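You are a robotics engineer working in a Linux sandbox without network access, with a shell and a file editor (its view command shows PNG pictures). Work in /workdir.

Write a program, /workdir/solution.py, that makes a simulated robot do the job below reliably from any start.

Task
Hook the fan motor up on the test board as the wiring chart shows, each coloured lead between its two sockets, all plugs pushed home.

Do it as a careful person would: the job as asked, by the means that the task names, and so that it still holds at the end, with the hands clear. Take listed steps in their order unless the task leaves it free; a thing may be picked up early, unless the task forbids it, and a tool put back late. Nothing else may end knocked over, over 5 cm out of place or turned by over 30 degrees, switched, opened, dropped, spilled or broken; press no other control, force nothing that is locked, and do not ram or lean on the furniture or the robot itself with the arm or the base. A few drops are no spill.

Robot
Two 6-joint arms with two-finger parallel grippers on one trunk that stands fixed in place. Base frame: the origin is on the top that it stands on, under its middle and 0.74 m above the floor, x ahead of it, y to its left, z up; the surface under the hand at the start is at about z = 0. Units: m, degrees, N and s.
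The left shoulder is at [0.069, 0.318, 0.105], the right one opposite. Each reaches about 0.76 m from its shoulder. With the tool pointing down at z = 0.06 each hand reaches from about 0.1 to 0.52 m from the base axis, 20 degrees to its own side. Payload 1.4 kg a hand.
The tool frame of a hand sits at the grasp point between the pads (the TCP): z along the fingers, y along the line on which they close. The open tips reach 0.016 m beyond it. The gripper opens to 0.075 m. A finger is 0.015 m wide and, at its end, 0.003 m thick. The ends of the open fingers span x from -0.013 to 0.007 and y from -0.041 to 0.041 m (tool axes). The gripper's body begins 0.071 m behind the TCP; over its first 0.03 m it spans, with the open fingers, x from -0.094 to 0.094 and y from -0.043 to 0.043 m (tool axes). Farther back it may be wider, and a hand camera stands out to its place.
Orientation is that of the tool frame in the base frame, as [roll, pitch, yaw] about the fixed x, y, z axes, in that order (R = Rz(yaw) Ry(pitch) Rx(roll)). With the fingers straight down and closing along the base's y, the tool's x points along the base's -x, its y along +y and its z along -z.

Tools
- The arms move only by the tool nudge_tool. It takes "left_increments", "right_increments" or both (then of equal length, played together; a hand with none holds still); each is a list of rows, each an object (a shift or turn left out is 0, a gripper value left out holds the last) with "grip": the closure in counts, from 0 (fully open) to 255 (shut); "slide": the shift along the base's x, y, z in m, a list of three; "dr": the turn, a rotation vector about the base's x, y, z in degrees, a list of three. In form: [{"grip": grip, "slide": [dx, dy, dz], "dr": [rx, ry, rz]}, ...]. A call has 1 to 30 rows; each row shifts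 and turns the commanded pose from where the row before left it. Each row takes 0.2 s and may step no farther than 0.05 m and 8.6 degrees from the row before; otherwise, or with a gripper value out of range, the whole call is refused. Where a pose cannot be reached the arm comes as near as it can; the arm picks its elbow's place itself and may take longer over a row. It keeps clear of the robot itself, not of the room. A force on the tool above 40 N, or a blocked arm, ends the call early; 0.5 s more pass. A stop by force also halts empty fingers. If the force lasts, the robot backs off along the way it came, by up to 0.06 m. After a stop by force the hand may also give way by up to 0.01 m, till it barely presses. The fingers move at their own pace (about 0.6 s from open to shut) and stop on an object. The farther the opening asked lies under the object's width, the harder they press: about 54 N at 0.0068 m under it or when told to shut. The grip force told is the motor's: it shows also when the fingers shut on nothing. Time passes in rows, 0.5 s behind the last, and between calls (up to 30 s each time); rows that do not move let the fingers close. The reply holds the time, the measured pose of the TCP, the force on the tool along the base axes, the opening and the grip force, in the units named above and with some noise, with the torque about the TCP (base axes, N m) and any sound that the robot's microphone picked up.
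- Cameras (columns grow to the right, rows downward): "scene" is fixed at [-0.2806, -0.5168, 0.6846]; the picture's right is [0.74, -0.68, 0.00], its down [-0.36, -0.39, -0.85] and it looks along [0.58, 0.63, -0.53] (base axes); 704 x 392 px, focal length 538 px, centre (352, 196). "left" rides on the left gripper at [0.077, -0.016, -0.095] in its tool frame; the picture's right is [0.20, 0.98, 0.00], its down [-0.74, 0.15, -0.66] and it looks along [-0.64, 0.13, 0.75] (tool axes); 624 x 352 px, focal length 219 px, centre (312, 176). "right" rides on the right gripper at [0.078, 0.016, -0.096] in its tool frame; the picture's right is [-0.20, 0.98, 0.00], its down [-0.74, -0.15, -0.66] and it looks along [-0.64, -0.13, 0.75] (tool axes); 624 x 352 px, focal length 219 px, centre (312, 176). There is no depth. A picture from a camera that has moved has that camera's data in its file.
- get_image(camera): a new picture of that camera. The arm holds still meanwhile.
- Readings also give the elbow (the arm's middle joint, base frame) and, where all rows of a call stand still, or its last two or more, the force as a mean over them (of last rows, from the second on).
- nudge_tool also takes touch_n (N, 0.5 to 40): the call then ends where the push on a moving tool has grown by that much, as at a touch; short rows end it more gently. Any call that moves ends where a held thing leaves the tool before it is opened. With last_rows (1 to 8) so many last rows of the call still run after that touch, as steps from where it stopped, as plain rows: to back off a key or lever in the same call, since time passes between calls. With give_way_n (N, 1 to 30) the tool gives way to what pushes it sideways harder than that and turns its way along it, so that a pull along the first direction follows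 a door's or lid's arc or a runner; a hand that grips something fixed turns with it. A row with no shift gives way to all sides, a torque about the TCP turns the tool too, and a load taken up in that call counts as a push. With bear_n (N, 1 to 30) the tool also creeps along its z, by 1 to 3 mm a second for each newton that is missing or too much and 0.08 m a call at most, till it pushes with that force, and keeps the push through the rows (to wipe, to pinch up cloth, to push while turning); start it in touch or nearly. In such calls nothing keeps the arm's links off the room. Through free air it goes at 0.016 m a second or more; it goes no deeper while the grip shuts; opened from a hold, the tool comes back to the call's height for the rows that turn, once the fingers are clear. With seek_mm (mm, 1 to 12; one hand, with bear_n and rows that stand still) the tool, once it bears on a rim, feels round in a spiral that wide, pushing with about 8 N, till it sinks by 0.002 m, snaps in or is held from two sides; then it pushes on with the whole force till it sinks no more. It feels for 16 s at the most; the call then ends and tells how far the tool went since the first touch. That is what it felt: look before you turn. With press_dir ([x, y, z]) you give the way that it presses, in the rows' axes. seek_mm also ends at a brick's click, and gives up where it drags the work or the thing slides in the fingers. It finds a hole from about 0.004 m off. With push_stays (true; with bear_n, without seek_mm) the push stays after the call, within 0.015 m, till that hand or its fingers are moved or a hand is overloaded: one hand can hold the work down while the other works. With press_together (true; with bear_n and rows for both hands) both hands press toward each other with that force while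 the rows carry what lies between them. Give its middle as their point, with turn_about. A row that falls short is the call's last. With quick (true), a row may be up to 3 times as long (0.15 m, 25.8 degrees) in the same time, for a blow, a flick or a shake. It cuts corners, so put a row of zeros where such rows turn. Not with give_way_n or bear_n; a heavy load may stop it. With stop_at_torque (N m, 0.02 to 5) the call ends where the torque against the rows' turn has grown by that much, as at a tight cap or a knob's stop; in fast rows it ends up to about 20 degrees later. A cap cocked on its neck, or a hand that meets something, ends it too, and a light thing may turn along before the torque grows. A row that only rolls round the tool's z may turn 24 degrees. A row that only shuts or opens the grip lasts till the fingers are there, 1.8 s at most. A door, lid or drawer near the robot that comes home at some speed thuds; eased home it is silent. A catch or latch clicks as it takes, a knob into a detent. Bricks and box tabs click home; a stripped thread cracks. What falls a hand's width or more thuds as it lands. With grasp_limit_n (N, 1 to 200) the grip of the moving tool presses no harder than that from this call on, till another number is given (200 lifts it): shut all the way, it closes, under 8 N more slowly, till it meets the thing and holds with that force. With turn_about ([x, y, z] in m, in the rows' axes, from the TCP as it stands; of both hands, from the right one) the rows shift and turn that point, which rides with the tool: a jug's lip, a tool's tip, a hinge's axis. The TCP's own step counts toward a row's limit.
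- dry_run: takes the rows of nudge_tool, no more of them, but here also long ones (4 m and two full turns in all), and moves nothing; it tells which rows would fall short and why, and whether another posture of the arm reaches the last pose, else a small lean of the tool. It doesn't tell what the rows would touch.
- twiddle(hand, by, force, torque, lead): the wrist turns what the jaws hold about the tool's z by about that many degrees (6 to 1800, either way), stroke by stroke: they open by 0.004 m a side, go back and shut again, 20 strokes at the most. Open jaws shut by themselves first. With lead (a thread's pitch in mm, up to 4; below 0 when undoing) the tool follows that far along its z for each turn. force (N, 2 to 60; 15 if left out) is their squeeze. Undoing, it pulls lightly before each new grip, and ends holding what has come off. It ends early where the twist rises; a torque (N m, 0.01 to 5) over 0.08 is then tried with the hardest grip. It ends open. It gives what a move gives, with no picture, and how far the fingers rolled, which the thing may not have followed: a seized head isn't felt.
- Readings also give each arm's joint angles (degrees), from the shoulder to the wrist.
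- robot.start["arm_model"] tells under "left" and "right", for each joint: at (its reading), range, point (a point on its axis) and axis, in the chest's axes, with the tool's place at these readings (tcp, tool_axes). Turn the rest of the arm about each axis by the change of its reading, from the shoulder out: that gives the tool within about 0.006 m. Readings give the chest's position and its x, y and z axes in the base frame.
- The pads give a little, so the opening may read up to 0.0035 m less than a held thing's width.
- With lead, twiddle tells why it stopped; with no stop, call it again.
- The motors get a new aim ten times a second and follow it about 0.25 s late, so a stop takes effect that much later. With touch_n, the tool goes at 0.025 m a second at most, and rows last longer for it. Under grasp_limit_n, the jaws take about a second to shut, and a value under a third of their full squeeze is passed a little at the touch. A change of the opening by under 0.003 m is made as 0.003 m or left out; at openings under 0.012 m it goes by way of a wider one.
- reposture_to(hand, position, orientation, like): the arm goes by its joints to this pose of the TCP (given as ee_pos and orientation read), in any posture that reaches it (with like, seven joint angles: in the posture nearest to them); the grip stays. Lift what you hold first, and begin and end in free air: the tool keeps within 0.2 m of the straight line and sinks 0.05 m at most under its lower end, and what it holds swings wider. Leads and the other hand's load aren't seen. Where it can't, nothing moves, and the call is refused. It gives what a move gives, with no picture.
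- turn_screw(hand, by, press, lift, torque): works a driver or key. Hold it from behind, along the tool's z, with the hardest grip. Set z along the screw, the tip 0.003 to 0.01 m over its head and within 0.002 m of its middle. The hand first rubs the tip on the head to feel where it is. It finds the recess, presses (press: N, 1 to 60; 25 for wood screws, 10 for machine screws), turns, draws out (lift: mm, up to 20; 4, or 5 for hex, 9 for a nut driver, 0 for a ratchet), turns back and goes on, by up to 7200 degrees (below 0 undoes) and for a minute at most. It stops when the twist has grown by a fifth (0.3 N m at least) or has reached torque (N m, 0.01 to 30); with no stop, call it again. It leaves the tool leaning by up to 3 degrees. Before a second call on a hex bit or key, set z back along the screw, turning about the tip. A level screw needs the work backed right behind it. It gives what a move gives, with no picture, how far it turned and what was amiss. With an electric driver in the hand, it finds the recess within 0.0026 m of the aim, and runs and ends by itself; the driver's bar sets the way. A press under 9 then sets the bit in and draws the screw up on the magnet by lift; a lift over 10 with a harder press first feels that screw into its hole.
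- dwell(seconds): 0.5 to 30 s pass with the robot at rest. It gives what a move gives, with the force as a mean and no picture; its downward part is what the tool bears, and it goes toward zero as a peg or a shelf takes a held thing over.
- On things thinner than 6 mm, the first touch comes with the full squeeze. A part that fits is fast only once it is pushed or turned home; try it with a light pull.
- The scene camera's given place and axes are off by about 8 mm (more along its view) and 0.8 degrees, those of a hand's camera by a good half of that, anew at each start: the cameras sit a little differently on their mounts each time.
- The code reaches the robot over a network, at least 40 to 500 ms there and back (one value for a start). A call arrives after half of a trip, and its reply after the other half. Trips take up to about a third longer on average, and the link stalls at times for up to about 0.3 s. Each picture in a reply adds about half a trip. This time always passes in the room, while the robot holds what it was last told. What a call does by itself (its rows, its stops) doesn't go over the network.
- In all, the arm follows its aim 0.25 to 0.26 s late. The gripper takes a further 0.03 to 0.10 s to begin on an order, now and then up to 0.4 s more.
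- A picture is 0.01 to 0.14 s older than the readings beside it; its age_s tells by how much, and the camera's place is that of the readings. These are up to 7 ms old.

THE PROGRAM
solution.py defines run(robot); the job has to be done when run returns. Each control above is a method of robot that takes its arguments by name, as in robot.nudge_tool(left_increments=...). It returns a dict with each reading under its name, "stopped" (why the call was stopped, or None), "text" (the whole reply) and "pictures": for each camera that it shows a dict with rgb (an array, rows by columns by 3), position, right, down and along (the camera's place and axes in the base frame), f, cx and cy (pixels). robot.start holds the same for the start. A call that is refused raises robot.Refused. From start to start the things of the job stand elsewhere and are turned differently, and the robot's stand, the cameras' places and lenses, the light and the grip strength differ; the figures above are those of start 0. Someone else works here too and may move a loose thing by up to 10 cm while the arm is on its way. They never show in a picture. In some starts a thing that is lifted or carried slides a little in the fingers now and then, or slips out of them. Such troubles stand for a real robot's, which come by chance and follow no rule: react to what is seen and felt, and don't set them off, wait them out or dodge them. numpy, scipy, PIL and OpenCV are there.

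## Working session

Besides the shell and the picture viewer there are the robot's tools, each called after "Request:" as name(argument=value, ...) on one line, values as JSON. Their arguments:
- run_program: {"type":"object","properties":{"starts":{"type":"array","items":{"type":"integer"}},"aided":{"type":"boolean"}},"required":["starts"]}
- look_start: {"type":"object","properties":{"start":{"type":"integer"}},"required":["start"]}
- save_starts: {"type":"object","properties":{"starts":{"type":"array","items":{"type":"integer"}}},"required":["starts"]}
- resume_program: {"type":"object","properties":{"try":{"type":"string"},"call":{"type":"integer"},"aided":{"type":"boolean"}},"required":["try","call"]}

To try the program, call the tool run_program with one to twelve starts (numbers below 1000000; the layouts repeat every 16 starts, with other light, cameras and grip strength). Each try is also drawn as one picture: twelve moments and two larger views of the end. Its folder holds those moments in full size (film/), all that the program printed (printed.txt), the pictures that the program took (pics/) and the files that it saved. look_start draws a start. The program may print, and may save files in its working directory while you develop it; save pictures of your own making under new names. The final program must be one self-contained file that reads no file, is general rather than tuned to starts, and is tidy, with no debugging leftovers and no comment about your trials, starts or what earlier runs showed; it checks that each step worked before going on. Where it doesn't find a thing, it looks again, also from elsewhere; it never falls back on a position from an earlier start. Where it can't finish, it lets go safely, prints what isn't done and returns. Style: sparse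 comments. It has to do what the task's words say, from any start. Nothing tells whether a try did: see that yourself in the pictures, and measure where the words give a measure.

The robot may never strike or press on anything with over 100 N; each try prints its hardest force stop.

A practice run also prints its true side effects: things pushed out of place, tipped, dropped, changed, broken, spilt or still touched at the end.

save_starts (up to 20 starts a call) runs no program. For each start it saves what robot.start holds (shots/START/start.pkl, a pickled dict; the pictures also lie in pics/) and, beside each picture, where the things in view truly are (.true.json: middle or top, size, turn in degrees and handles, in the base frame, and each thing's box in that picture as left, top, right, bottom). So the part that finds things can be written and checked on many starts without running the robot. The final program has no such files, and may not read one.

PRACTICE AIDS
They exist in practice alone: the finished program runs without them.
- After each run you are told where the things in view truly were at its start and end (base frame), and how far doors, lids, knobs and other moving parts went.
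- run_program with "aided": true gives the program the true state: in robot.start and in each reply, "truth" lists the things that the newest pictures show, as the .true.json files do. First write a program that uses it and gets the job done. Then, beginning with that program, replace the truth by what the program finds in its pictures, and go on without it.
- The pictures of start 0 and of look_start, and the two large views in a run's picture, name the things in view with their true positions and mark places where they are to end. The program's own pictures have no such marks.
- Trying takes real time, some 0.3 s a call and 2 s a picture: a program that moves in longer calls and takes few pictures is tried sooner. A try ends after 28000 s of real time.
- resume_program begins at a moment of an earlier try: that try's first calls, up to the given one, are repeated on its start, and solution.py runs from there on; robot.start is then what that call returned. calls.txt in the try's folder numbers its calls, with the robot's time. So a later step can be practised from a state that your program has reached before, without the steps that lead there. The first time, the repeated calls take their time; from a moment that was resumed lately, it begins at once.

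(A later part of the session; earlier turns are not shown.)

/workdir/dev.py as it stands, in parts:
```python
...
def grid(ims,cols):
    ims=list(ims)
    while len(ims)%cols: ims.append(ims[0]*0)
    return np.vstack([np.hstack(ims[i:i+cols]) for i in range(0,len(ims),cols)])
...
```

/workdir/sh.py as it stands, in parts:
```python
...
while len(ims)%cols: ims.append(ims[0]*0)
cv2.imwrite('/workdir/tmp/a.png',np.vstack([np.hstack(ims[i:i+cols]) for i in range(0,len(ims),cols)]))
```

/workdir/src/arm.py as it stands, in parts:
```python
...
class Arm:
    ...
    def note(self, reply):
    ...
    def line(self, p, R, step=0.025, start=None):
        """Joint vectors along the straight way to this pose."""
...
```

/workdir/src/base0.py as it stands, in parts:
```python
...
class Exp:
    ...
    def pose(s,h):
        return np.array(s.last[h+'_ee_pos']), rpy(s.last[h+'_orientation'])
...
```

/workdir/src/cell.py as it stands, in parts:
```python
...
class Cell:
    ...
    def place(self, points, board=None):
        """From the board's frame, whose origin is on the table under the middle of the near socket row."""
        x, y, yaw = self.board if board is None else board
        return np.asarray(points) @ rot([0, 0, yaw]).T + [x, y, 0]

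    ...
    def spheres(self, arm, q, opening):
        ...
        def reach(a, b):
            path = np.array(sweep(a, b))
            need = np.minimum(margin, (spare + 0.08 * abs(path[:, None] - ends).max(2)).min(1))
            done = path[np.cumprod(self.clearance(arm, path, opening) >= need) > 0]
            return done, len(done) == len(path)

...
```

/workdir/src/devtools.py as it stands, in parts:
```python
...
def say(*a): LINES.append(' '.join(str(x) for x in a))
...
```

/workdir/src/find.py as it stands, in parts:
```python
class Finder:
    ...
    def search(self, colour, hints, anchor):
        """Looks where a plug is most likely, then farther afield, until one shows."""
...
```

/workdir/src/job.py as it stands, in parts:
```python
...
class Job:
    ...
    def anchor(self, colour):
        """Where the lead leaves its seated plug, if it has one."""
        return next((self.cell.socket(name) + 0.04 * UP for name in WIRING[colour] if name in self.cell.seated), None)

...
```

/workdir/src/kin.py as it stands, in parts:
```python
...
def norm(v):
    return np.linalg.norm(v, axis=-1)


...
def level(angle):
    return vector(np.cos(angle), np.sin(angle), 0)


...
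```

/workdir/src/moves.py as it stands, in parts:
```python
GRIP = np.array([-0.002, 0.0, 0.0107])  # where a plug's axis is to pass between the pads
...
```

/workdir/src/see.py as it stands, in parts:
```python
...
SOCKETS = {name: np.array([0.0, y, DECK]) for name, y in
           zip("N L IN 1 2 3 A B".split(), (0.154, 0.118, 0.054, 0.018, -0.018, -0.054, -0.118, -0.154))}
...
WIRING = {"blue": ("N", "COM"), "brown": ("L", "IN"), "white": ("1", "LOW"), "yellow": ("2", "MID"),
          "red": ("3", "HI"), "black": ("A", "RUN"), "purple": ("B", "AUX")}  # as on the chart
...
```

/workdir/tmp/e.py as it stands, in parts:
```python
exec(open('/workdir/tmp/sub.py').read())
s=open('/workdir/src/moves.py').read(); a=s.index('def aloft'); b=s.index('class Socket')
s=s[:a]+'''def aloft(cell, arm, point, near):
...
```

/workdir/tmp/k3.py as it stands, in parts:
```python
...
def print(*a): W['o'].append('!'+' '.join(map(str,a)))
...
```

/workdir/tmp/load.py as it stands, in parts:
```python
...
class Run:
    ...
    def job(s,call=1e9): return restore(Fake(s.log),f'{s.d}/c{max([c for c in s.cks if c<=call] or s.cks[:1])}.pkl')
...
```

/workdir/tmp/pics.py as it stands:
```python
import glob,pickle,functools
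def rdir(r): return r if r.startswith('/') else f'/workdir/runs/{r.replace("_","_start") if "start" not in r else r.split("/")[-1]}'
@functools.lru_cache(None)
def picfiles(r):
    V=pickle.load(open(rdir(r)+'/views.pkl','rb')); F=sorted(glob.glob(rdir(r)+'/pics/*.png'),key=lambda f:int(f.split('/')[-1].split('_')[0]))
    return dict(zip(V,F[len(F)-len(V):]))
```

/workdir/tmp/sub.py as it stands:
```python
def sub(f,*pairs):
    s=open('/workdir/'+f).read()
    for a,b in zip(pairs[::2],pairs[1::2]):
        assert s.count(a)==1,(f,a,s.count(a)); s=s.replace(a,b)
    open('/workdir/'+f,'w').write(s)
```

```bash
cd /workdir && cat > tmp/d8.py <<'EOF'
exec(open('/workdir/tmp/load.py').read())
import re
for d in sorted(glob.glob('/workdir/runs/027*')):
    r=Run(d); cell=r.job().cell
    for k,(n,kw,o) in enumerate(r.log):
        m=re.search(r"(left|right) hand out of reach.*?row \d+: (.*?); short by ([\d.]+)",o.get('text',''))
        if not m: continue
        arm=cell.arms[m[1]=='right']; arm.held=None; arm.error=arm.error*0; arm.note(o); c,rad=cell.spheres(arm,arm.q,arm.opening)
        g=norm(c[:-8,:2]-arm.chain.base[:2])-rad[:-8]; i=np.argmin(g+np.maximum(c[:-8,2]-.11,0)); t=norm(c[:,:2])-rad; j=t.argmin()
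        print(d[-3:],k,m[1][0],m[2][-22:],m[3],np.degrees(arm.q).round().astype(int),'sph',i,((c[i]-arm.chain.base)*1000).round().astype(int),'r%d'%(rad[i]*1000),'trunk %.0f'%(t[j]*1000))
EOF
python3 tmp/d8.py; cat exp/d1.py | head -40 | cut -c1-220
```

```text
114 284 l  meet the robot's body 0.006 [ 63 -34 153  21  86  -4] sph 17 [  43 -101   70] r22 trunk 128
114 291 l  meet the robot's body 0.008 [ 61 -41 155  20  84  -5] sph 17 [ 45 -97  71] r22 trunk 132
114 297 l  meet the robot's body 0.006 [ 62 -33 153  21  85  -4] sph 17 [  46 -102   70] r22 trunk 129
114 328 l  meet the robot's body 0.006 [ 68 -30 152  21  72 -22] sph 17 [  56 -104   62] r22 trunk 78
114 337 l  meet the robot's body 0.012 [ 65 -37 154  21  68 -23] sph 17 [  58 -100   64] r22 trunk 88
116 734 r  meet the robot's body 0.021 [ 93 -17 145  64 127 -69] sph 8 [ 7 89 78] r8 trunk 76
116 746 r  meet the robot's body 0.009 [ 95 -14 145  68 132 -63] sph 8 [11 85 77] r8 trunk 74
117 411 l (1 is at the shoulder) 0.005 [ 64  44  64  87 115 -61] sph 5 [ 218 -325   99] r16 trunk 140
117 573 l  meet the robot's body 0.012 [ 69 -39 154  23 100  11] sph 18 [ 35 -97  72] r22 trunk 131
119 558 r  meet the robot's body 0.004 [ 63 -32 153  22 101  19] sph 17 [ 35 106  66] r22 trunk 147
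119 644 r (1 is at the shoulder) 0.013 [29 31 52 88 94 38] sph 17 [241 204 262] r22 trunk 246
121 201 l  meet the robot's body 0.007 [ 68 -26 150  20  94   2] sph 18 [  57 -111   69] r22 trunk 118
121 208 l  meet the robot's body 0.012 [ 69 -33 152  18  95   2] sph 18 [  55 -110   71] r22 trunk 116
121 215 l  meet the robot's body 0.009 [ 68 -26 150  20  94   2] sph 18 [  57 -109   69] r22 trunk 118
121 410 l (1 is at the shoulder) 0.002 [50  7 95 87 84 42] sph 2 [ 116 -203  136] r4 trunk 117
121 411 l (1 is at the shoulder) 0.009 [ 49  24  60  88 114  73] sph 2 [ 278 -263  180] r4 trunk 197
121 412 l (1 is at the shoulder) 0.009 [ 47  24  60  88 112  73] sph 2 [ 281 -257  176] r4 trunk 203
121 445 l  meet the robot's body 0.004 [ 117  -37  156   49  127 -115] sph 7 [ 18 -82  80] r8 trunk 75
121 452 l  meet the robot's body 0.011 [132 -29 157  51 149 -96] sph 7 [ 14 -89  78] r8 trunk 77
122 534 r  meet the robot's body 0.007 [ 24 -41 153  55  56 -65] sph 18 [ 91 -18  69] r22 trunk 192
126 726 r pose from this posture 0.006 [61 55 16 81 97 13] sph 17 [185 358 209] r22 trunk 151
129 192 l  meet the robot's body 0.003 [ 74 -20 132  71  76 -55] sph 3 [   0 -115   90] r11 trunk 108
129 352 l  meet the robot's body 0.006 [  88  -27  152   39  106 -106] sph 13 [  10 -135   82] r15 trunk 85
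129 361 l  meet the robot's body 0.006 [  89  -28  151   40  106 -105] sph 13 [   6 -136   85] r15 trunk 83
129 367 l  meet the robot's body 0.006 [  88  -28  151   40  106 -106] sph 13 [   9 -136   85] r15 trunk 84
129 403 l (1 is at the shoulder) 0.004 [67 -1 93 87 88 23] sph 2 [  96 -187  168] r4 trunk 85
def run(robot):
    cell=Cell(robot); rng=np.random.default_rng(1); data=[]; t0=time.time()
    def rows_of(arm,path):
        rows=[]; p0,R0=arm.read
        for q in path:
            p,R=arm.chain.forward(q); rows.append({'slide':(p-p0).tolist(),'dr':np.degrees(rotvec(R@R0.T)).tolist()}); p0,R0=p,R
        return rows
    def probe(arm,q,kind):
        path=arm.q+(q-arm.q)*np.linspace(0,1,31)[1:,None]
        try: out=robot.dry_run(**{arm.side+'_increments':rows_of(arm,path)})
        except robot.Refused as e: out={'text':'REF '+str(e)}
        o=cell.other(arm)
        data.append(dict(side=arm.side,path=path,text=out['text'],kind=kind,oq=o.q,op=arm.opening,oop=o.opening))
    def target(arm,lo,hi,ok):
        while True:
            p=rng.uniform(lo,hi); R=tool_axes(bearing(p-arm.chain.base)+rng.uniform(-2,2),rng.uniform(-.8,.8),rng.uniform(-.35,.35))
            q=arm.chain.inverse(p,R)
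            if arm.chain.slack(q)>.02 and ok(p,q): return q
    def goto(arm,heading,r=.3,z=.2,lean=.3,grip=None):
        p=arm.chain.base+r*level(heading)+z*UP
        arm.run(sweep(arm.want,arm.chain.inverse(p,tool_axes(heading,lean))),grip,hold=1)
    L,Rr=cell.arms
    for arm in cell.arms: goto(arm,0)
    for arm,s in ((L,1),(Rr,-1)):
        goto(cell.other(arm),-s*.5)
        for grip in (.075,.026):
            goto(arm,-s*.2,grip=grip)
            for k in range(220):
                probe(arm,target(arm,[0.0,s*.2-.3,.02],[.3,s*.2+.3,.25],lambda p,q:norm((p-arm.chain.base)[:2])<.24 or norm(p[:2])<.22),'self')
        for h,r,z,lean in ((0,.24,.2,.5),(0.4,.24,.2,.5),(0,.2,.3,.0)):
            goto(cell.other(arm),h*s,r,z,lean); goto(arm,-s*.2)
            for k in range(70):
                probe(arm,target(arm,[0.1,-s*.2-.15,.03],[.45,-s*.2+.15,.4],lambda p,q:True),'other')
    pickle.dump((robot.start['arm_model'],data),open('dry.pkl','wb'))
    for d in [d for d in data if 'meet' in d['text']][:2]+data[:1]: print(d['text'][:900])
    print(len(data),sum('meet' in d['text'] for d in data),time.time()-t0)
```

View /workdir/runs/027_start117/film.png

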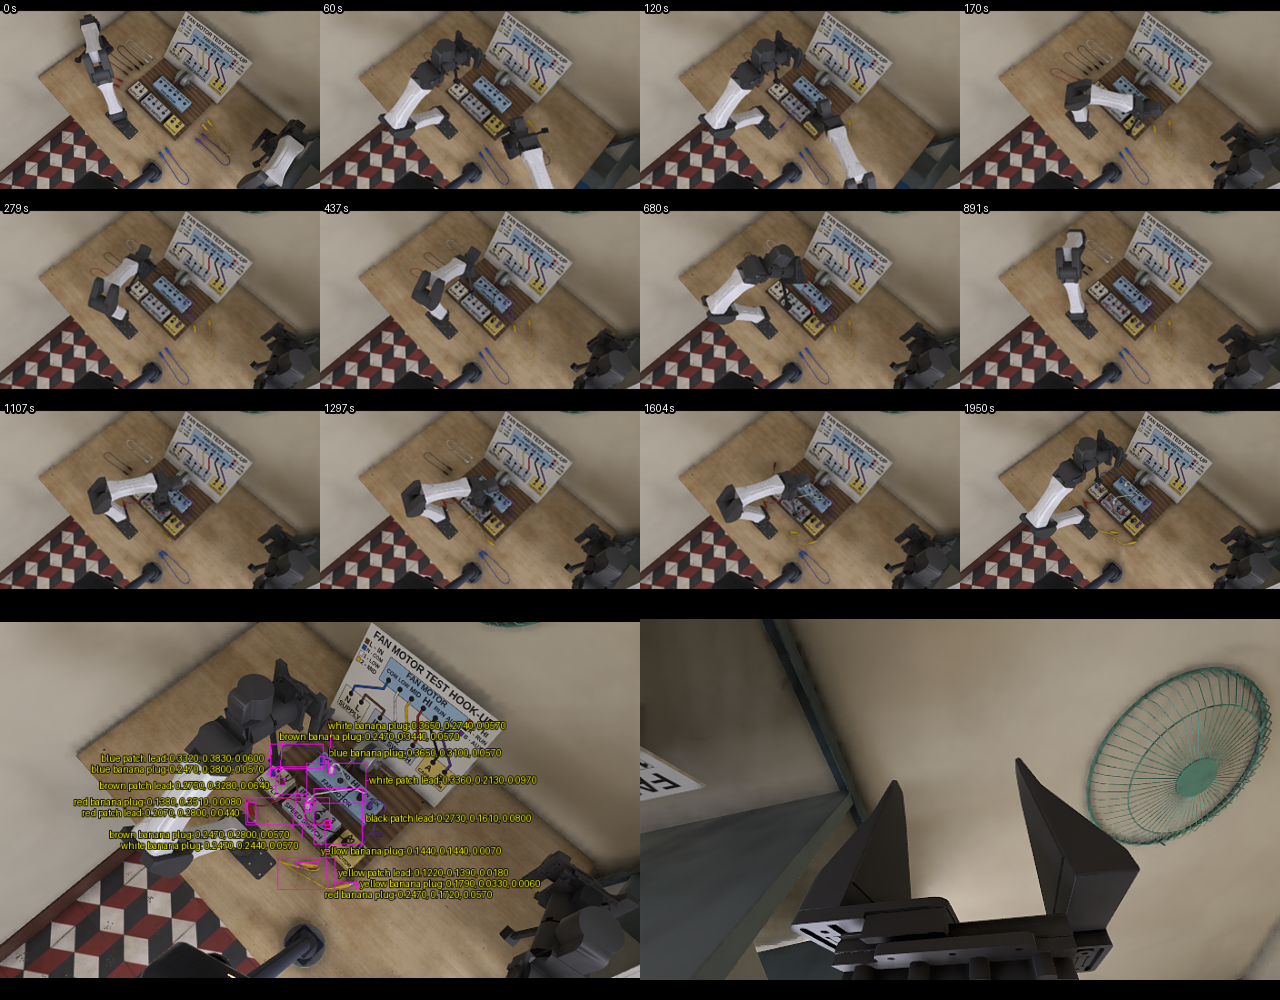

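```bash
cd /workdir && diff <(sed -n '/^def pivot_path/,/^def best_wall/p;/^def take/,/^def gauge/p' old/src_v5/moves.py) <(sed -n '/^def pivot_path/,/^def best_wall/p;/^def take/,/^def gauge/p' src/moves.py) | cut -c1-160; cat > tmp/d9.py <<'EOF'
exec(open('/workdir/tmp/load.py').read())
rows=[]
for d in sorted(glob.glob(f'/workdir/runs/{sys.argv[1]}*')):
    r=Run(d); E=r.E; say={int(l.split()[0][1:]):l for l in open(r.d+'/say.txt') if l.startswith('#')}
    for i,e in enumerate(E):
        if e['kind']!='pivot': continue
        nxt=[x for x in E[i+1:i+3] if x['kind']=='setback' and x['where']=='pivot']
        res='ok' if not nxt else 'left' if 'held thing' in nxt[0]['why'] or 'slipped' in nxt[0]['why'] else 'tilt' if 'upright' in nxt[0]['why'] else 'other'
        job=r.job(e['call']); cell=job.cell; side=[x for x in E[:i] if x['kind']=='fetched'][-1]['side']; arm=cell.arms[side=='right']
        k=next((k for k in range(e['call']+1,e['call']+8) if r.log[k][1].get('grasp_limit_n')==3),None)
        if k is None: continue
        wall=e['wall']; out=level(wall[2]); foot=cell.place([*wall[:2],0]); st=[]
        for j in (e['call'],k-1,k,k+1,k+2,k+3):
            o=r.log[j][2]
            if 'left_ee_pos' not in o: st.append(None); continue
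            arm.note(o); p,R=arm.pose(); g=p+R@GRIP
            T=[t for t in o.get('truth',[]) if t['name']==e['colour']+' banana plug' and norm(np.array(t['centre'])-g)<.03]
            t=min(T,key=lambda t:norm(np.array(t['centre'])-g)) if T else None
            st.append(dict(gap=(g-foot)@out,z=g[2],op=arm.opening,gf=o[side+'_grip_force'],c=t and (np.array(t['centre'])-p)@R,tilt=t and t['tilt'],cz=t and t['centre'][2],q=arm.q,lean=-np.degrees(np.arcsin(R[2,0]))))
        g=[x for x in E[i+1:i+2] if x['kind']=='gauge']
        rows.append(dict(run=d[-3:],call=k,res=res,phi=round(np.degrees(e['angle'])),wall=wall,st=st,second=job.anchor(e['colour']) is not None,anchor=job.anchor(e['colour']),foot=foot,colour=e['colour'],g=g and np.degrees(g[0]['angle']),side=side))
pickle.dump(rows,open(f'/workdir/tmp/piv{sys.argv[1]}.pkl','wb'))
EOF
python3 tmp/d9.py 027; python3 tmp/d9.py 025; python3 - <<'EOF'
import pickle,numpy as np
rows=pickle.load(open('/workdir/tmp/piv027.pkl','rb'))
f=lambda s:'-' if s is None else f"g{s['gap']*1e3:.0f} z{s['z']*1e3:.0f} o{s['op']*1e3:.1f}"+('' if s['c'] is None else f" c{s['c'][0]*1e3:.0f},{s['c'][2]*1e3:.0f} t{s['tilt']}")
n=0
for r in rows:
    if r['res']=='left' or (r['res']=='ok' and r['phi']>=69 and r['st'][1]['c'] is not None and (n:=n+1)%5==0): print(r['run'],r['call'],r['res'],r['phi'],int(r['second']),' | '.join(f(s) for s in r['st'][1:4]),'gf',r['st'][2]['gf'])
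EOF
```

```text
25c25
<     arm.held = in_hand(angle)
---
>     arm.held, arm.outlet = in_hand(angle), 1 if angle > 0 else -1
39c39
<     cell.travel(arm, path[0], height=None if norm(arm.pose(path[0])[0] - arm.pose()[0]) > 0.04 else 0)
---
>     carry(cell, arm, path[0])
114 506 left 69 0 g35 z50 o11.5 c-7,19 t46 | g34 z49 o12.2 c-7,19 t46 | g-13 z51 o0.0 gf 7.0
114 717 ok 69 1 g38 z53 o11.8 c-5,15 t46 | g37 z51 o12.7 c-4,15 t46 | g5 z53 o12.5 c-16,21 t11 gf 7.2
115 195 left 75 1 g38 z52 o10.8 c-2,21 t46 | g38 z51 o12.0 c-3,21 t46 | g-0 z54 o10.8 gf 6.2
115 261 left 75 0 g35 z52 o11.6 c-3,20 t42 | g34 z51 o12.4 c-3,20 t42 | g-5 z52 o0.0 gf 6.2
115 632 ok 81 0 g37 z50 o12.0 c-1,14 t46 | g37 z49 o12.6 c-1,15 t46 | g4 z55 o12.6 c-12,21 t14 gf 6.0
116 369 left 75 1 g33 z44 o11.6 c0,20 t51 | g34 z43 o12.2 c-0,19 t51 | g-5 z57 o1.4 gf 7.7
116 574 left 75 0 g37 z52 o11.9 c-6,18 t46 | g37 z51 o12.5 c-6,19 t46 | g-10 z51 o0.0 gf 6.7
117 196 left 69 1 g37 z51 o10.6 | g37 z51 o11.9 | g-8 z52 o0.0 gf 6.8
117 270 left 69 1 g40 z53 o10.6 c5,18 t48 | g38 z50 o11.6 c5,18 t48 | g-9 z52 o0.0 gf 5.4
117 342 left 75 1 g36 z54 o10.9 c-3,14 t44 | g36 z53 o11.9 c-4,14 t45 | g-10 z51 o0.0 gf 6.3
117 562 left -51 1 g38 z49 o10.6 c1,21 t48 | g37 z48 o11.6 c2,21 t48 | g-6 z57 o0.0 gf 6.0
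117 665 ok 69 0 g34 z52 o12.2 c4,12 t47 | g33 z50 o12.5 c4,11 t47 | g4 z54 o12.5 c-5,17 t12 gf 5.8
118 268 left 63 0 g39 z53 o11.7 c-0,16 t45 | g39 z53 o12.5 c0,16 t45 | g5 z56 o12.5 c-8,21 t20 gf 6.6
118 306 ok 69 0 g37 z54 o12.1 c-2,15 t46 | g37 z54 o12.5 c-2,16 t46 | g5 z54 o12.5 c-15,23 t15 gf 6.6
119 113 left 63 1 g35 z47 o11.9 c-6,16 t51 | g35 z46 o12.5 c-6,15 t51 | g-8 z51 o0.0 c9,3 t0 gf 6.4
119 167 left -51 1 g44 z58 o11.7 c-13,17 t40 | g44 z56 o14.1 c-13,17 t39 | g-6 z55 o3.5 gf 5.6
119 489 left 63 0 g38 z53 o11.9 c-7,15 t46 | g38 z51 o12.5 c-7,15 t47 | g-9 z52 o0.0 gf 6.7
119 672 left 75 0 g36 z50 o11.9 c-5,13 t51 | g36 z48 o12.5 c-5,13 t51 | g-7 z53 o0.0 gf 6.8
120 486 ok 75 1 g37 z51 o11.6 c-8,18 t47 | g37 z50 o12.2 c-8,19 t47 | g5 z56 o12.6 c-18,22 t16 gf 7.5
120 700 left 69 1 g39 z53 o11.9 c-6,17 t46 | g39 z53 o12.6 c-6,17 t46 | g-8 z52 o0.0 c9,4 t0 gf 6.4
120 732 left 69 1 g39 z53 o11.6 c2,16 t56 | g39 z52 o12.2 c3,17 t56 | g-9 z52 o0.0 c7,4 t0 gf 6.4
121 559 ok 69 0 g38 z51 o12.2 c3,12 t46 | g38 z50 o12.8 c3,13 t46 | g6 z54 o12.6 c-6,19 t9 gf 7.1
122 515 ok 75 1 g37 z52 o12.0 c13,4 t31 | g37 z52 o12.9 c13,5 t31 | g8 z53 o12.6 c7,12 t14 gf 6.9
123 469 left 75 1 g37 z49 o12.2 c-4,18 t31 | g37 z48 o12.6 c-5,17 t31 | g-11 z53 o0.0 gf 7.1
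126 502 ok 75 1 g34 z51 o11.5 c5,13 t47 | g35 z51 o12.6 c5,14 t47 | g4 z55 o12.6 c-5,22 t16 gf 7.4
129 620 left -63 1 g34 z56 o9.9 c-12,19 t50 | g34 z56 o11.0 c-12,19 t50 | g-5 z57 o0.0 gf 7.0Traceback (most recent call last):
  File "/workdir/tmp/d9.py", line 21, in <module>
    rows.append(dict(run=d[-3:],call=k,res=res,phi=round(np.degrees(e['angle'])),wall=wall,st=st,second=job.anchor(e['colour']) is not None,anchor=job.anchor(e['colour']),foot=foot,colour=e['colour'],g=g and np.degrees(g[0]['angle']),side=side))
                                                                                                        ~~~~~~~~~~^^^^^^^^^^^^^
  File "<string>", line 30, in anchor
  File "<string>", line 30, in <genexpr>
AttributeError: 'Cell' object has no attribute 'seated'
```

```bash
cd /workdir && cat >> tmp/load.py <<'EOF'
def true_map(r):
    # maps true base-frame points into the program's frame, by the seated plugs
    cell=r.job().cell; col={n:c for c in WIRING for n in WIRING[c]}; o=[]
    for n,kw,x in r.log[::5]:
        for t in x.get('truth',[]):
            if t['name'].endswith('plug') and abs(t['centre'][2]-.057)<.0006 and min(t['tilt'],180-t['tilt'])<2:
                nm=min(WIRING[t['name'].split()[0]],key=lambda n:norm(cell.place(SOCKETS[n])-t['centre'])); o.append(np.array(t['centre'])-SOCKETS[nm])
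    o=np.median(o,0)*[1,1,0]
    return lambda p:cell.place(np.array(p)-o)
EOF
python3 - <<'EOF'
exec(open('/workdir/tmp/sub.py').read())
sub('/workdir/tmp/d9.py',"r=Run(d); E=r.E;","r=Run(d); tm=true_map(r); E=r.E;","c=t and (np.array(t['centre'])-p)@R","c=t and (tm(t['centre'])-p)@R","second=job.anchor(e['colour']) is not None,anchor=job.anchor(e['colour'])","second=any(x['kind']=='seated' and x['snap'] and x['colour']==e['colour'] for x in E[:i])")
EOF
python3 tmp/d9.py 027; python3 tmp/d9.py 025; python3 - <<'EOF'
import pickle,numpy as np
import matplotlib; matplotlib.use('Agg'); import matplotlib.pyplot as plt
rows=pickle.load(open('/workdir/tmp/piv027.pkl','rb'))+pickle.load(open('/workdir/tmp/piv025.pkl','rb'))
fig,ax=plt.subplots(2,3,figsize=(15,9)); col=dict(ok='g',left='r',tilt='b',other='k')
for r in rows:
    s=r['st']; m='o' if r['phi']>0 else 'x'; kw=dict(color=col[r['res']],marker=m,ms=4,alpha=.7)
    ax[0,0].plot(s[1]['op']*1e3+np.random.randn()*.02,s[2]['op']*1e3+np.random.randn()*.02,**kw)
    if s[1]['c'] is not None and abs(r['phi'])>40:
        t=min(s[1]['tilt'],180-s[1]['tilt']); phi=np.radians(s[1]['lean']+np.sign(r['phi'])*t); a=np.array([np.sin(phi),0,np.cos(phi)]); n=np.array([-np.cos(phi),0,np.sin(phi)])*np.sign(phi)
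        d=s[1]['c']-[-.002,0,.0107]
        ax[0,1].plot(27.5+d@a*1e3,d@n*1e3,**kw); ax[0,2].plot(d@n*1e3,s[1]['op']*1e3,**kw); ax[1,0].plot(r['phi']+np.random.randn(),np.degrees(phi)-r['phi'],**kw); ax[1,2].plot(27.5+d@a*1e3,s[1]['op']*1e3,**kw)
    ax[1,1].plot(s[2]['z']*1e3,s[3]['gap']*1e3,**kw)
for a,t in zip(ax.ravel(),['hard vs light opening','hold dist vs outward depth','outward vs hard opening','phi vs error','z start vs end gap','hold dist vs opening']): a.set_title(t); a.grid()
plt.tight_layout(); plt.savefig('/workdir/tmp/a.png',dpi=80)
EOF
```

```text
Traceback (most recent call last):
  File "<stdin>", line 2, in <module>
  File "<string>", line 2, in sub
FileNotFoundError: [Errno 2] No such file or directory: '/workdir//workdir/tmp/d9.py'
Traceback (most recent call last):
  File "/workdir/tmp/d9.py", line 21, in <module>
    rows.append(dict(run=d[-3:],call=k,res=res,phi=round(np.degrees(e['angle'])),wall=wall,st=st,second=job.anchor(e['colour']) is not None,anchor=job.anchor(e['colour']),foot=foot,colour=e['colour'],g=g and np.degrees(g[0]['angle']),side=side))
                                                                                                        ~~~~~~~~~~^^^^^^^^^^^^^
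  File "<string>", line 30, in anchor
  File "<string>", line 30, in <genexpr>
AttributeError: 'Cell' object has no attribute 'seated'
Traceback (most recent call last):
  File "<stdin>", line 2, in <module>
ModuleNotFoundError: No module named 'matplotlib'
```

View /workdir/tmp/a.png

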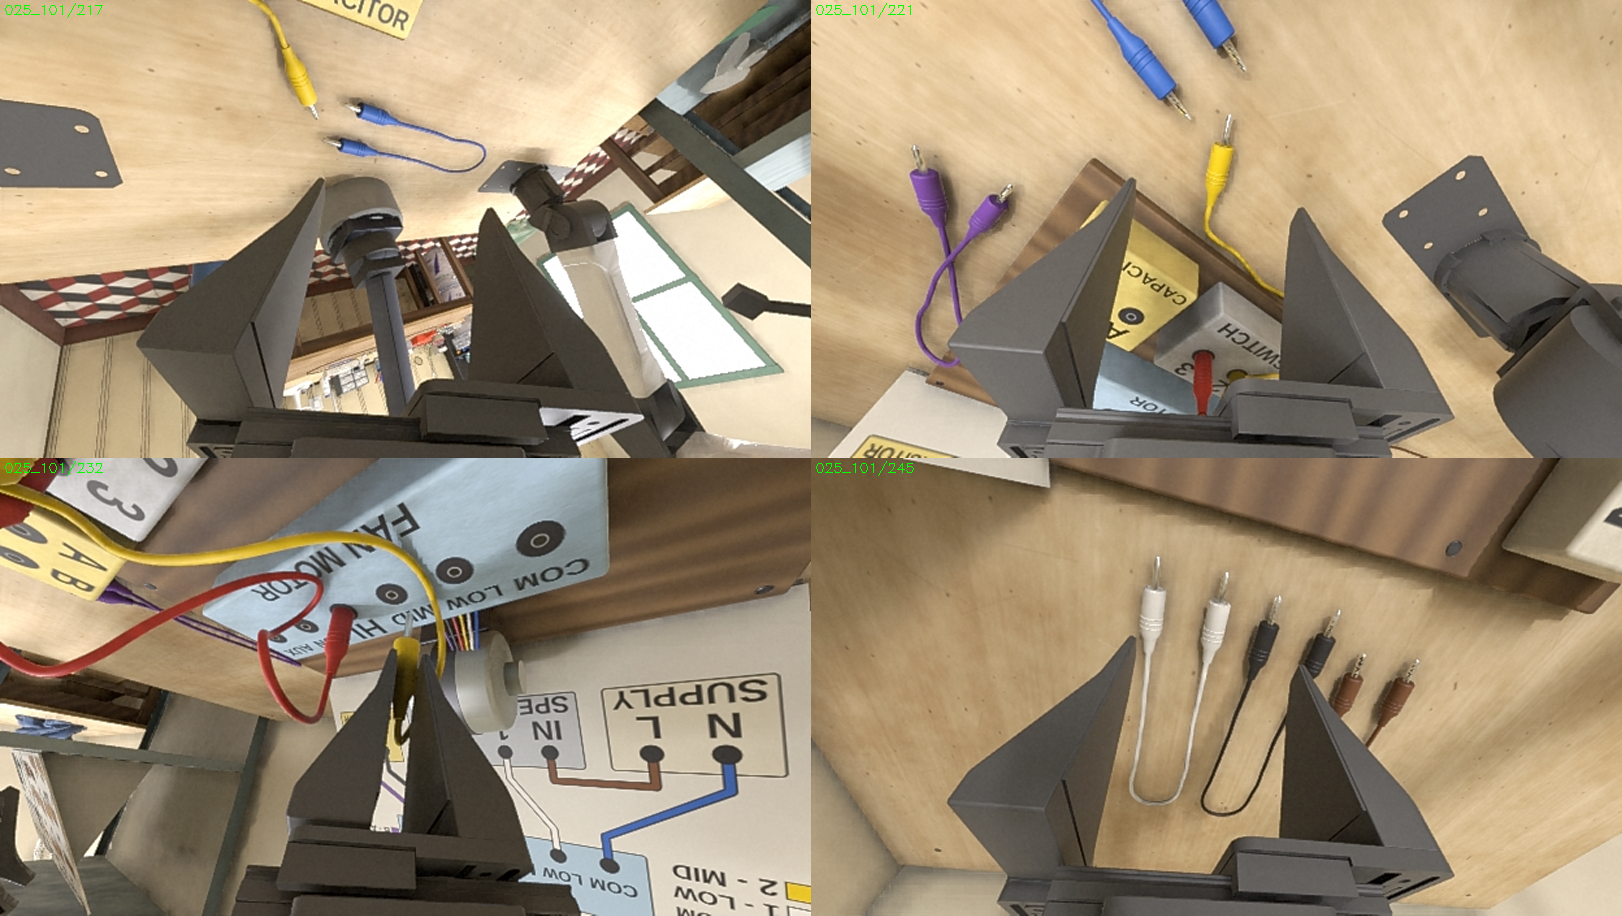

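```bash
cd /workdir && python3 - <<'EOF'
exec(open('/workdir/tmp/sub.py').read())
sub('tmp/d9.py',"r=Run(d); E=r.E;","r=Run(d); tm=true_map(r); E=r.E;","c=t and (np.array(t['centre'])-p)@R","c=t and (tm(t['centre'])-p)@R","second=job.anchor(e['colour']) is not None,anchor=job.anchor(e['colour'])","second=any(x['kind']=='seated' and x['snap'] and x['colour']==e['colour'] for x in E[:i])")
EOF
cat > tmp/plot.py <<'EOF'
import numpy as np,cv2
def plots(P,cols=3,W=420,H=330):
    ims=[]
    for title,pts in P.items():
        im=np.full((H,W,3),255,np.uint8); xy=np.array([p[:2] for p in pts],float); lo,hi=np.percentile(xy,.5,0),np.percentile(xy,99.5,0); lo,hi=lo-.06*(hi-lo),hi+.06*(hi-lo)
        f=lambda x,y:(int(35+(W-40)*np.clip((x-lo[0])/(hi[0]-lo[0]),0,1)),int(H-20-(H-40)*np.clip((y-lo[1])/(hi[1]-lo[1]),0,1)))
        for a in (0,1):
            st=min((s*10.**e for e in range(-3,4) for s in(1,2,5)),key=lambda s:abs((hi[a]-lo[a])/s-6))
            for v in np.arange(np.ceil(lo[a]/st)*st,hi[a],st):
                p,q=(f(v,lo[1]),f(v,hi[1])) if a==0 else (f(lo[0],v),f(hi[0],v)); cv2.line(im,p,q,(220,220,220)); cv2.putText(im,'%g'%round(v,3),(p[0]-8,H-5) if a==0 else (0,p[1]+4),0,.4,(0,0,0))
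        for x,y,c,*m in pts:
            c=dict(g=(0,170,0),r=(0,0,255),b=(255,0,0),k=(0,0,0),m=(255,0,255))[c]
            cv2.drawMarker(im,f(x,y),c,cv2.MARKER_TILTED_CROSS,7) if m and m[0] else cv2.circle(im,f(x,y),2+(c!=(0,170,0)),c,-1)
        cv2.putText(im,title,(40,13),0,.45,(0,0,0)); ims.append(im)
    ims+=[ims[0]*0+255]*(-len(ims)%cols); cv2.imwrite('/workdir/tmp/a.png',np.vstack([np.hstack(ims[i:i+cols]) for i in range(0,len(ims),cols)]))
EOF
python3 tmp/d9.py 027; python3 tmp/d9.py 025; cat > tmp/d10.py <<'EOF'
import pickle,collections,sys
exec(open('/workdir/tmp/plot.py').read())
rows=sum((pickle.load(open(f'/workdir/tmp/piv{a}.pkl','rb')) for a in sys.argv[1:]),[])
col=dict(ok='g',left='r',tilt='b',other='k'); P=collections.defaultdict(list)
for r in rows:
    s=r['st']; kw=col[r['res']],r['phi']<0
    P['hard vs light opening'].append((s[1]['op']*1e3+np.random.randn()*.02,s[2]['op']*1e3+np.random.randn()*.02,*kw))
    P['z start vs end gap'].append((s[2]['z']*1e3,s[3]['gap']*1e3,*kw))
    if s[1]['c'] is not None and abs(r['phi'])>40:
        t=min(s[1]['tilt'],180-s[1]['tilt']); phi=np.radians(s[1]['lean']+np.sign(r['phi'])*t); a=np.array([np.sin(phi),0,np.cos(phi)]); n=np.array([-np.cos(phi),0,np.sin(phi)])*np.sign(phi)
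        d=s[1]['c']-[-.002,0,.0107]
        P['hold dist vs outward'].append((27.5+d@a*1e3,d@n*1e3,*kw)); P['outward vs opening'].append((d@n*1e3,s[1]['op']*1e3,*kw)); P['phi vs err'].append((r['phi']+np.random.randn(),np.degrees(phi)-r['phi'],*kw)); P['hold dist vs opening'].append((27.5+d@a*1e3,s[1]['op']*1e3,*kw))
plots(P)
EOF
python3 tmp/d10.py 025 027
```

```text
(no output)
```

View /workdir/tmp/a.png

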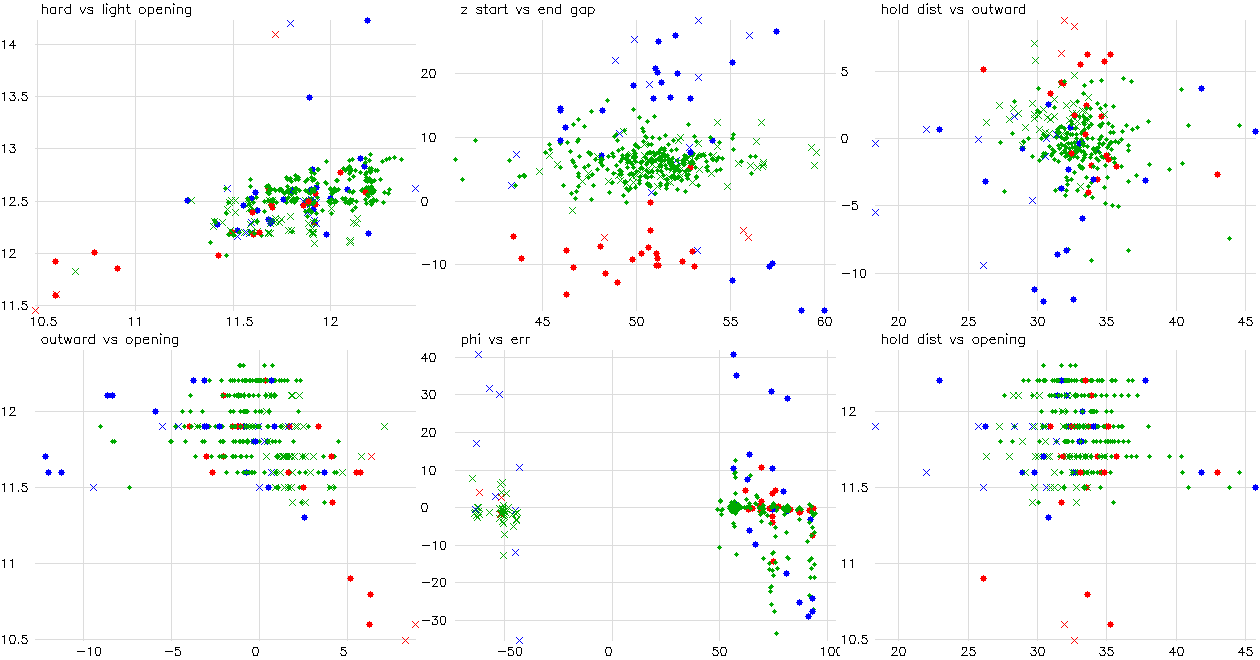

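```bash
cd /workdir; python3 - <<'EOF'
import pickle,numpy as np
rows=pickle.load(open('/workdir/tmp/piv027.pkl','rb'))+pickle.load(open('/workdir/tmp/piv025.pkl','rb'))
f=lambda s:'-' if s is None else f"g{s['gap']*1e3:.0f} z{s['z']*1e3:.0f} L{s['lean']:.0f}"+('' if s['c'] is None else f" c{s['c'][0]*1e3:.0f},{s['c'][2]*1e3:.0f} t{s['tilt']}")
for r in rows:
    if r['res']=='tilt' and abs(r['phi'])<80: print(r['run'],r['call'],r['phi'],int(r['second']),(r['wall'][:2]*1e3).astype(int),' | '.join(f(s) for s in r['st'][2:5:2]),'G%.0f'%r['g'])
ok=[r for r in rows if r['res']=='ok' and r['st'][4]['c'] is not None and r['st'][2]['c'] is not None]
for lo,hi in((-70,-40),(50,60),(60,70),(70,80),(80,100)):
    L=[[s[k]*m for s in(r['st'][2],r['st'][4]) for k,m in(('gap',1e3),('z',1e3),('lean',1),('tilt',1))]+[*(r['st'][4]['c'][[0,2]]*1e3)] for r in ok if lo<r['phi']<hi]
    print(lo,hi,len(L),np.round(np.median(L,0)),np.round(np.std(L,0),1))
EOF
```

```text
114 236 -45 1 [-40 -36] g38 z51 L0 c-6,10 t84 | g-0 z55 L21 c-7,10 t104 G40
114 408 -63 1 [-40 -36] g31 z53 L-8 c-6,12 t55 | g29 z43 L14 c-3,13 t73 G55
115 716 75 0 [ -22 -174] g-46 z59 L9 | g-65 z69 L-6 G-25
116 97 -45 1 [-40  36] g42 z51 L1 c2,7 t47 | g18 z51 L18 c5,8 t61 G48
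116 211 63 1 [  32 -138] g-12 z60 L10 c-6,9 t48 | g-17 z58 L9 c-10,9 t48 G-25
116 238 -63 1 [-40  36] g38 z44 L-11 c-3,-0 t11 | g7 z50 L19 c-2,-1 t16 G54
116 283 57 1 [  32 -156] g27 z57 L14 c3,9 t67 | g-11 z52 L7 c2,9 t84 G-3
116 303 75 1 [  32 -156] g32 z51 L28 c2,12 t46 | g16 z58 L14 c-4,19 t39 G54
116 324 69 1 [  32 -156] g32 z53 L22 c3,10 t39 | g15 z58 L14 c-5,17 t37 G55
116 539 -51 0 [-40 136] g36 z52 L-5 c2,-2 t16 | g10 z50 L19 c4,-2 t38 G48
116 720 57 1 [  32 -156] g37 z53 L16 c8,7 t87 | g7 z55 L12 c8,7 t110 G-25
116 831 -45 1 [  14 -174] g36 z53 L2 c-2,10 t36 | g9 z56 L19 c4,10 t23 G45
117 392 75 1 [ 14 174] g37 z55 L30 c12,9 t85 | g22 z55 L16 c8,12 t85 G-25
118 230 57 0 [  32 -156] g36 z51 L15 c2,13 t77 | g25 z59 L16 c-3,14 t64 G-25
118 284 63 0 [ -22 -174] g38 z54 L17 c4,4 t60 | g10 z57 L13 c-8,14 t28 G-22
119 371 -63 1 [  14 -174] g40 z43 L-11 c-7,9 t35 | g2 z57 L20 c2,7 t7 G47
120 74 -51 1 [-40 -36] g39 z53 L-5 | g16 z52 L17 G-4
120 186 69 1 [  32 -156] g37 z51 L23 | g19 z57 L14 G39
120 770 63 1 [ 32 138] g37 z52 L17 c5,11 t53 | g19 z56 L14 c-0,14 t34 G37
123 274 -45 1 [-40 -36] g37 z53 L1 | g-8 z56 L22 G27
126 159 -57 1 [-40  36] g39 z49 L-11 c-10,6 t14 | g10 z50 L19 c-7,7 t7 G50
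129 74 -51 1 [-40 -36] g39 z49 L-5 | g22 z51 L15 G51
129 178 -45 1 [-40 -36] g38 z50 L1 c-2,13 t58 | g25 z51 L15 c0,12 t66 G50
100 89 -57 0 [-40 136] g38 z52 L-11 c-5,11 t43 | g6 z57 L19 c5,11 t18 G42
105 331 25 0 [ 32 138] g16 z55 L15 c-1,8 t88 | g-12 z54 L8 c-1,9 t95 G10
105 413 20 0 [ 32 138] g18 z57 L15 c4,7 t94 | g-10 z58 L8 c4,8 t101 G9
106 337 63 1 [ 32 156] g38 z57 L18 | g26 z57 L16 c13,12 t83 G-25
108 594 -63 1 [ -40 -136] g30 z56 L-9 | g26 z47 L14 G50
113 379 75 1 [ 32 156] g39 z51 L29 c4,11 t57 | g20 z57 L14 c-2,15 t42 G55
t99 155 57 1 [  32 -156] g35 z51 L16 c3,13 t42 | g16 z55 L14 c-2,17 t33 G36
-70 -40 43 [39. 51. -5. 48.  5. 54. 19. 15.  6. 16.] [3.4 3.  3.5 4.  2.4 2.2 0.6 5.1 1.8 2.6]
50 60 90 [35. 51. 15. 42.  6. 53. 11. 13. -5. 18.] [2.  2.3 0.5 3.7 2.2 1.8 0.6 6.2 1.2 2. ]
60 70 37 [37. 51. 23. 46.  5. 54. 11. 14. -6. 19.] [1.8 2.1 2.9 2.9 2.4 1.4 0.6 6.6 1.8 2.3]
70 80 38 [36. 51. 29. 45.  5. 55. 12. 14. -5. 20.] [2.1 2.1 0.4 9.6 3.  1.6 0.7 6.2 2.3 3.2]
80 100 45 [38. 49. 37. 46.  5. 54. 12. 13. -5. 19.] [1.9 3.2 1.3 6.4 2.8 1.7 0.7 6.9 2.2 3.5]
```

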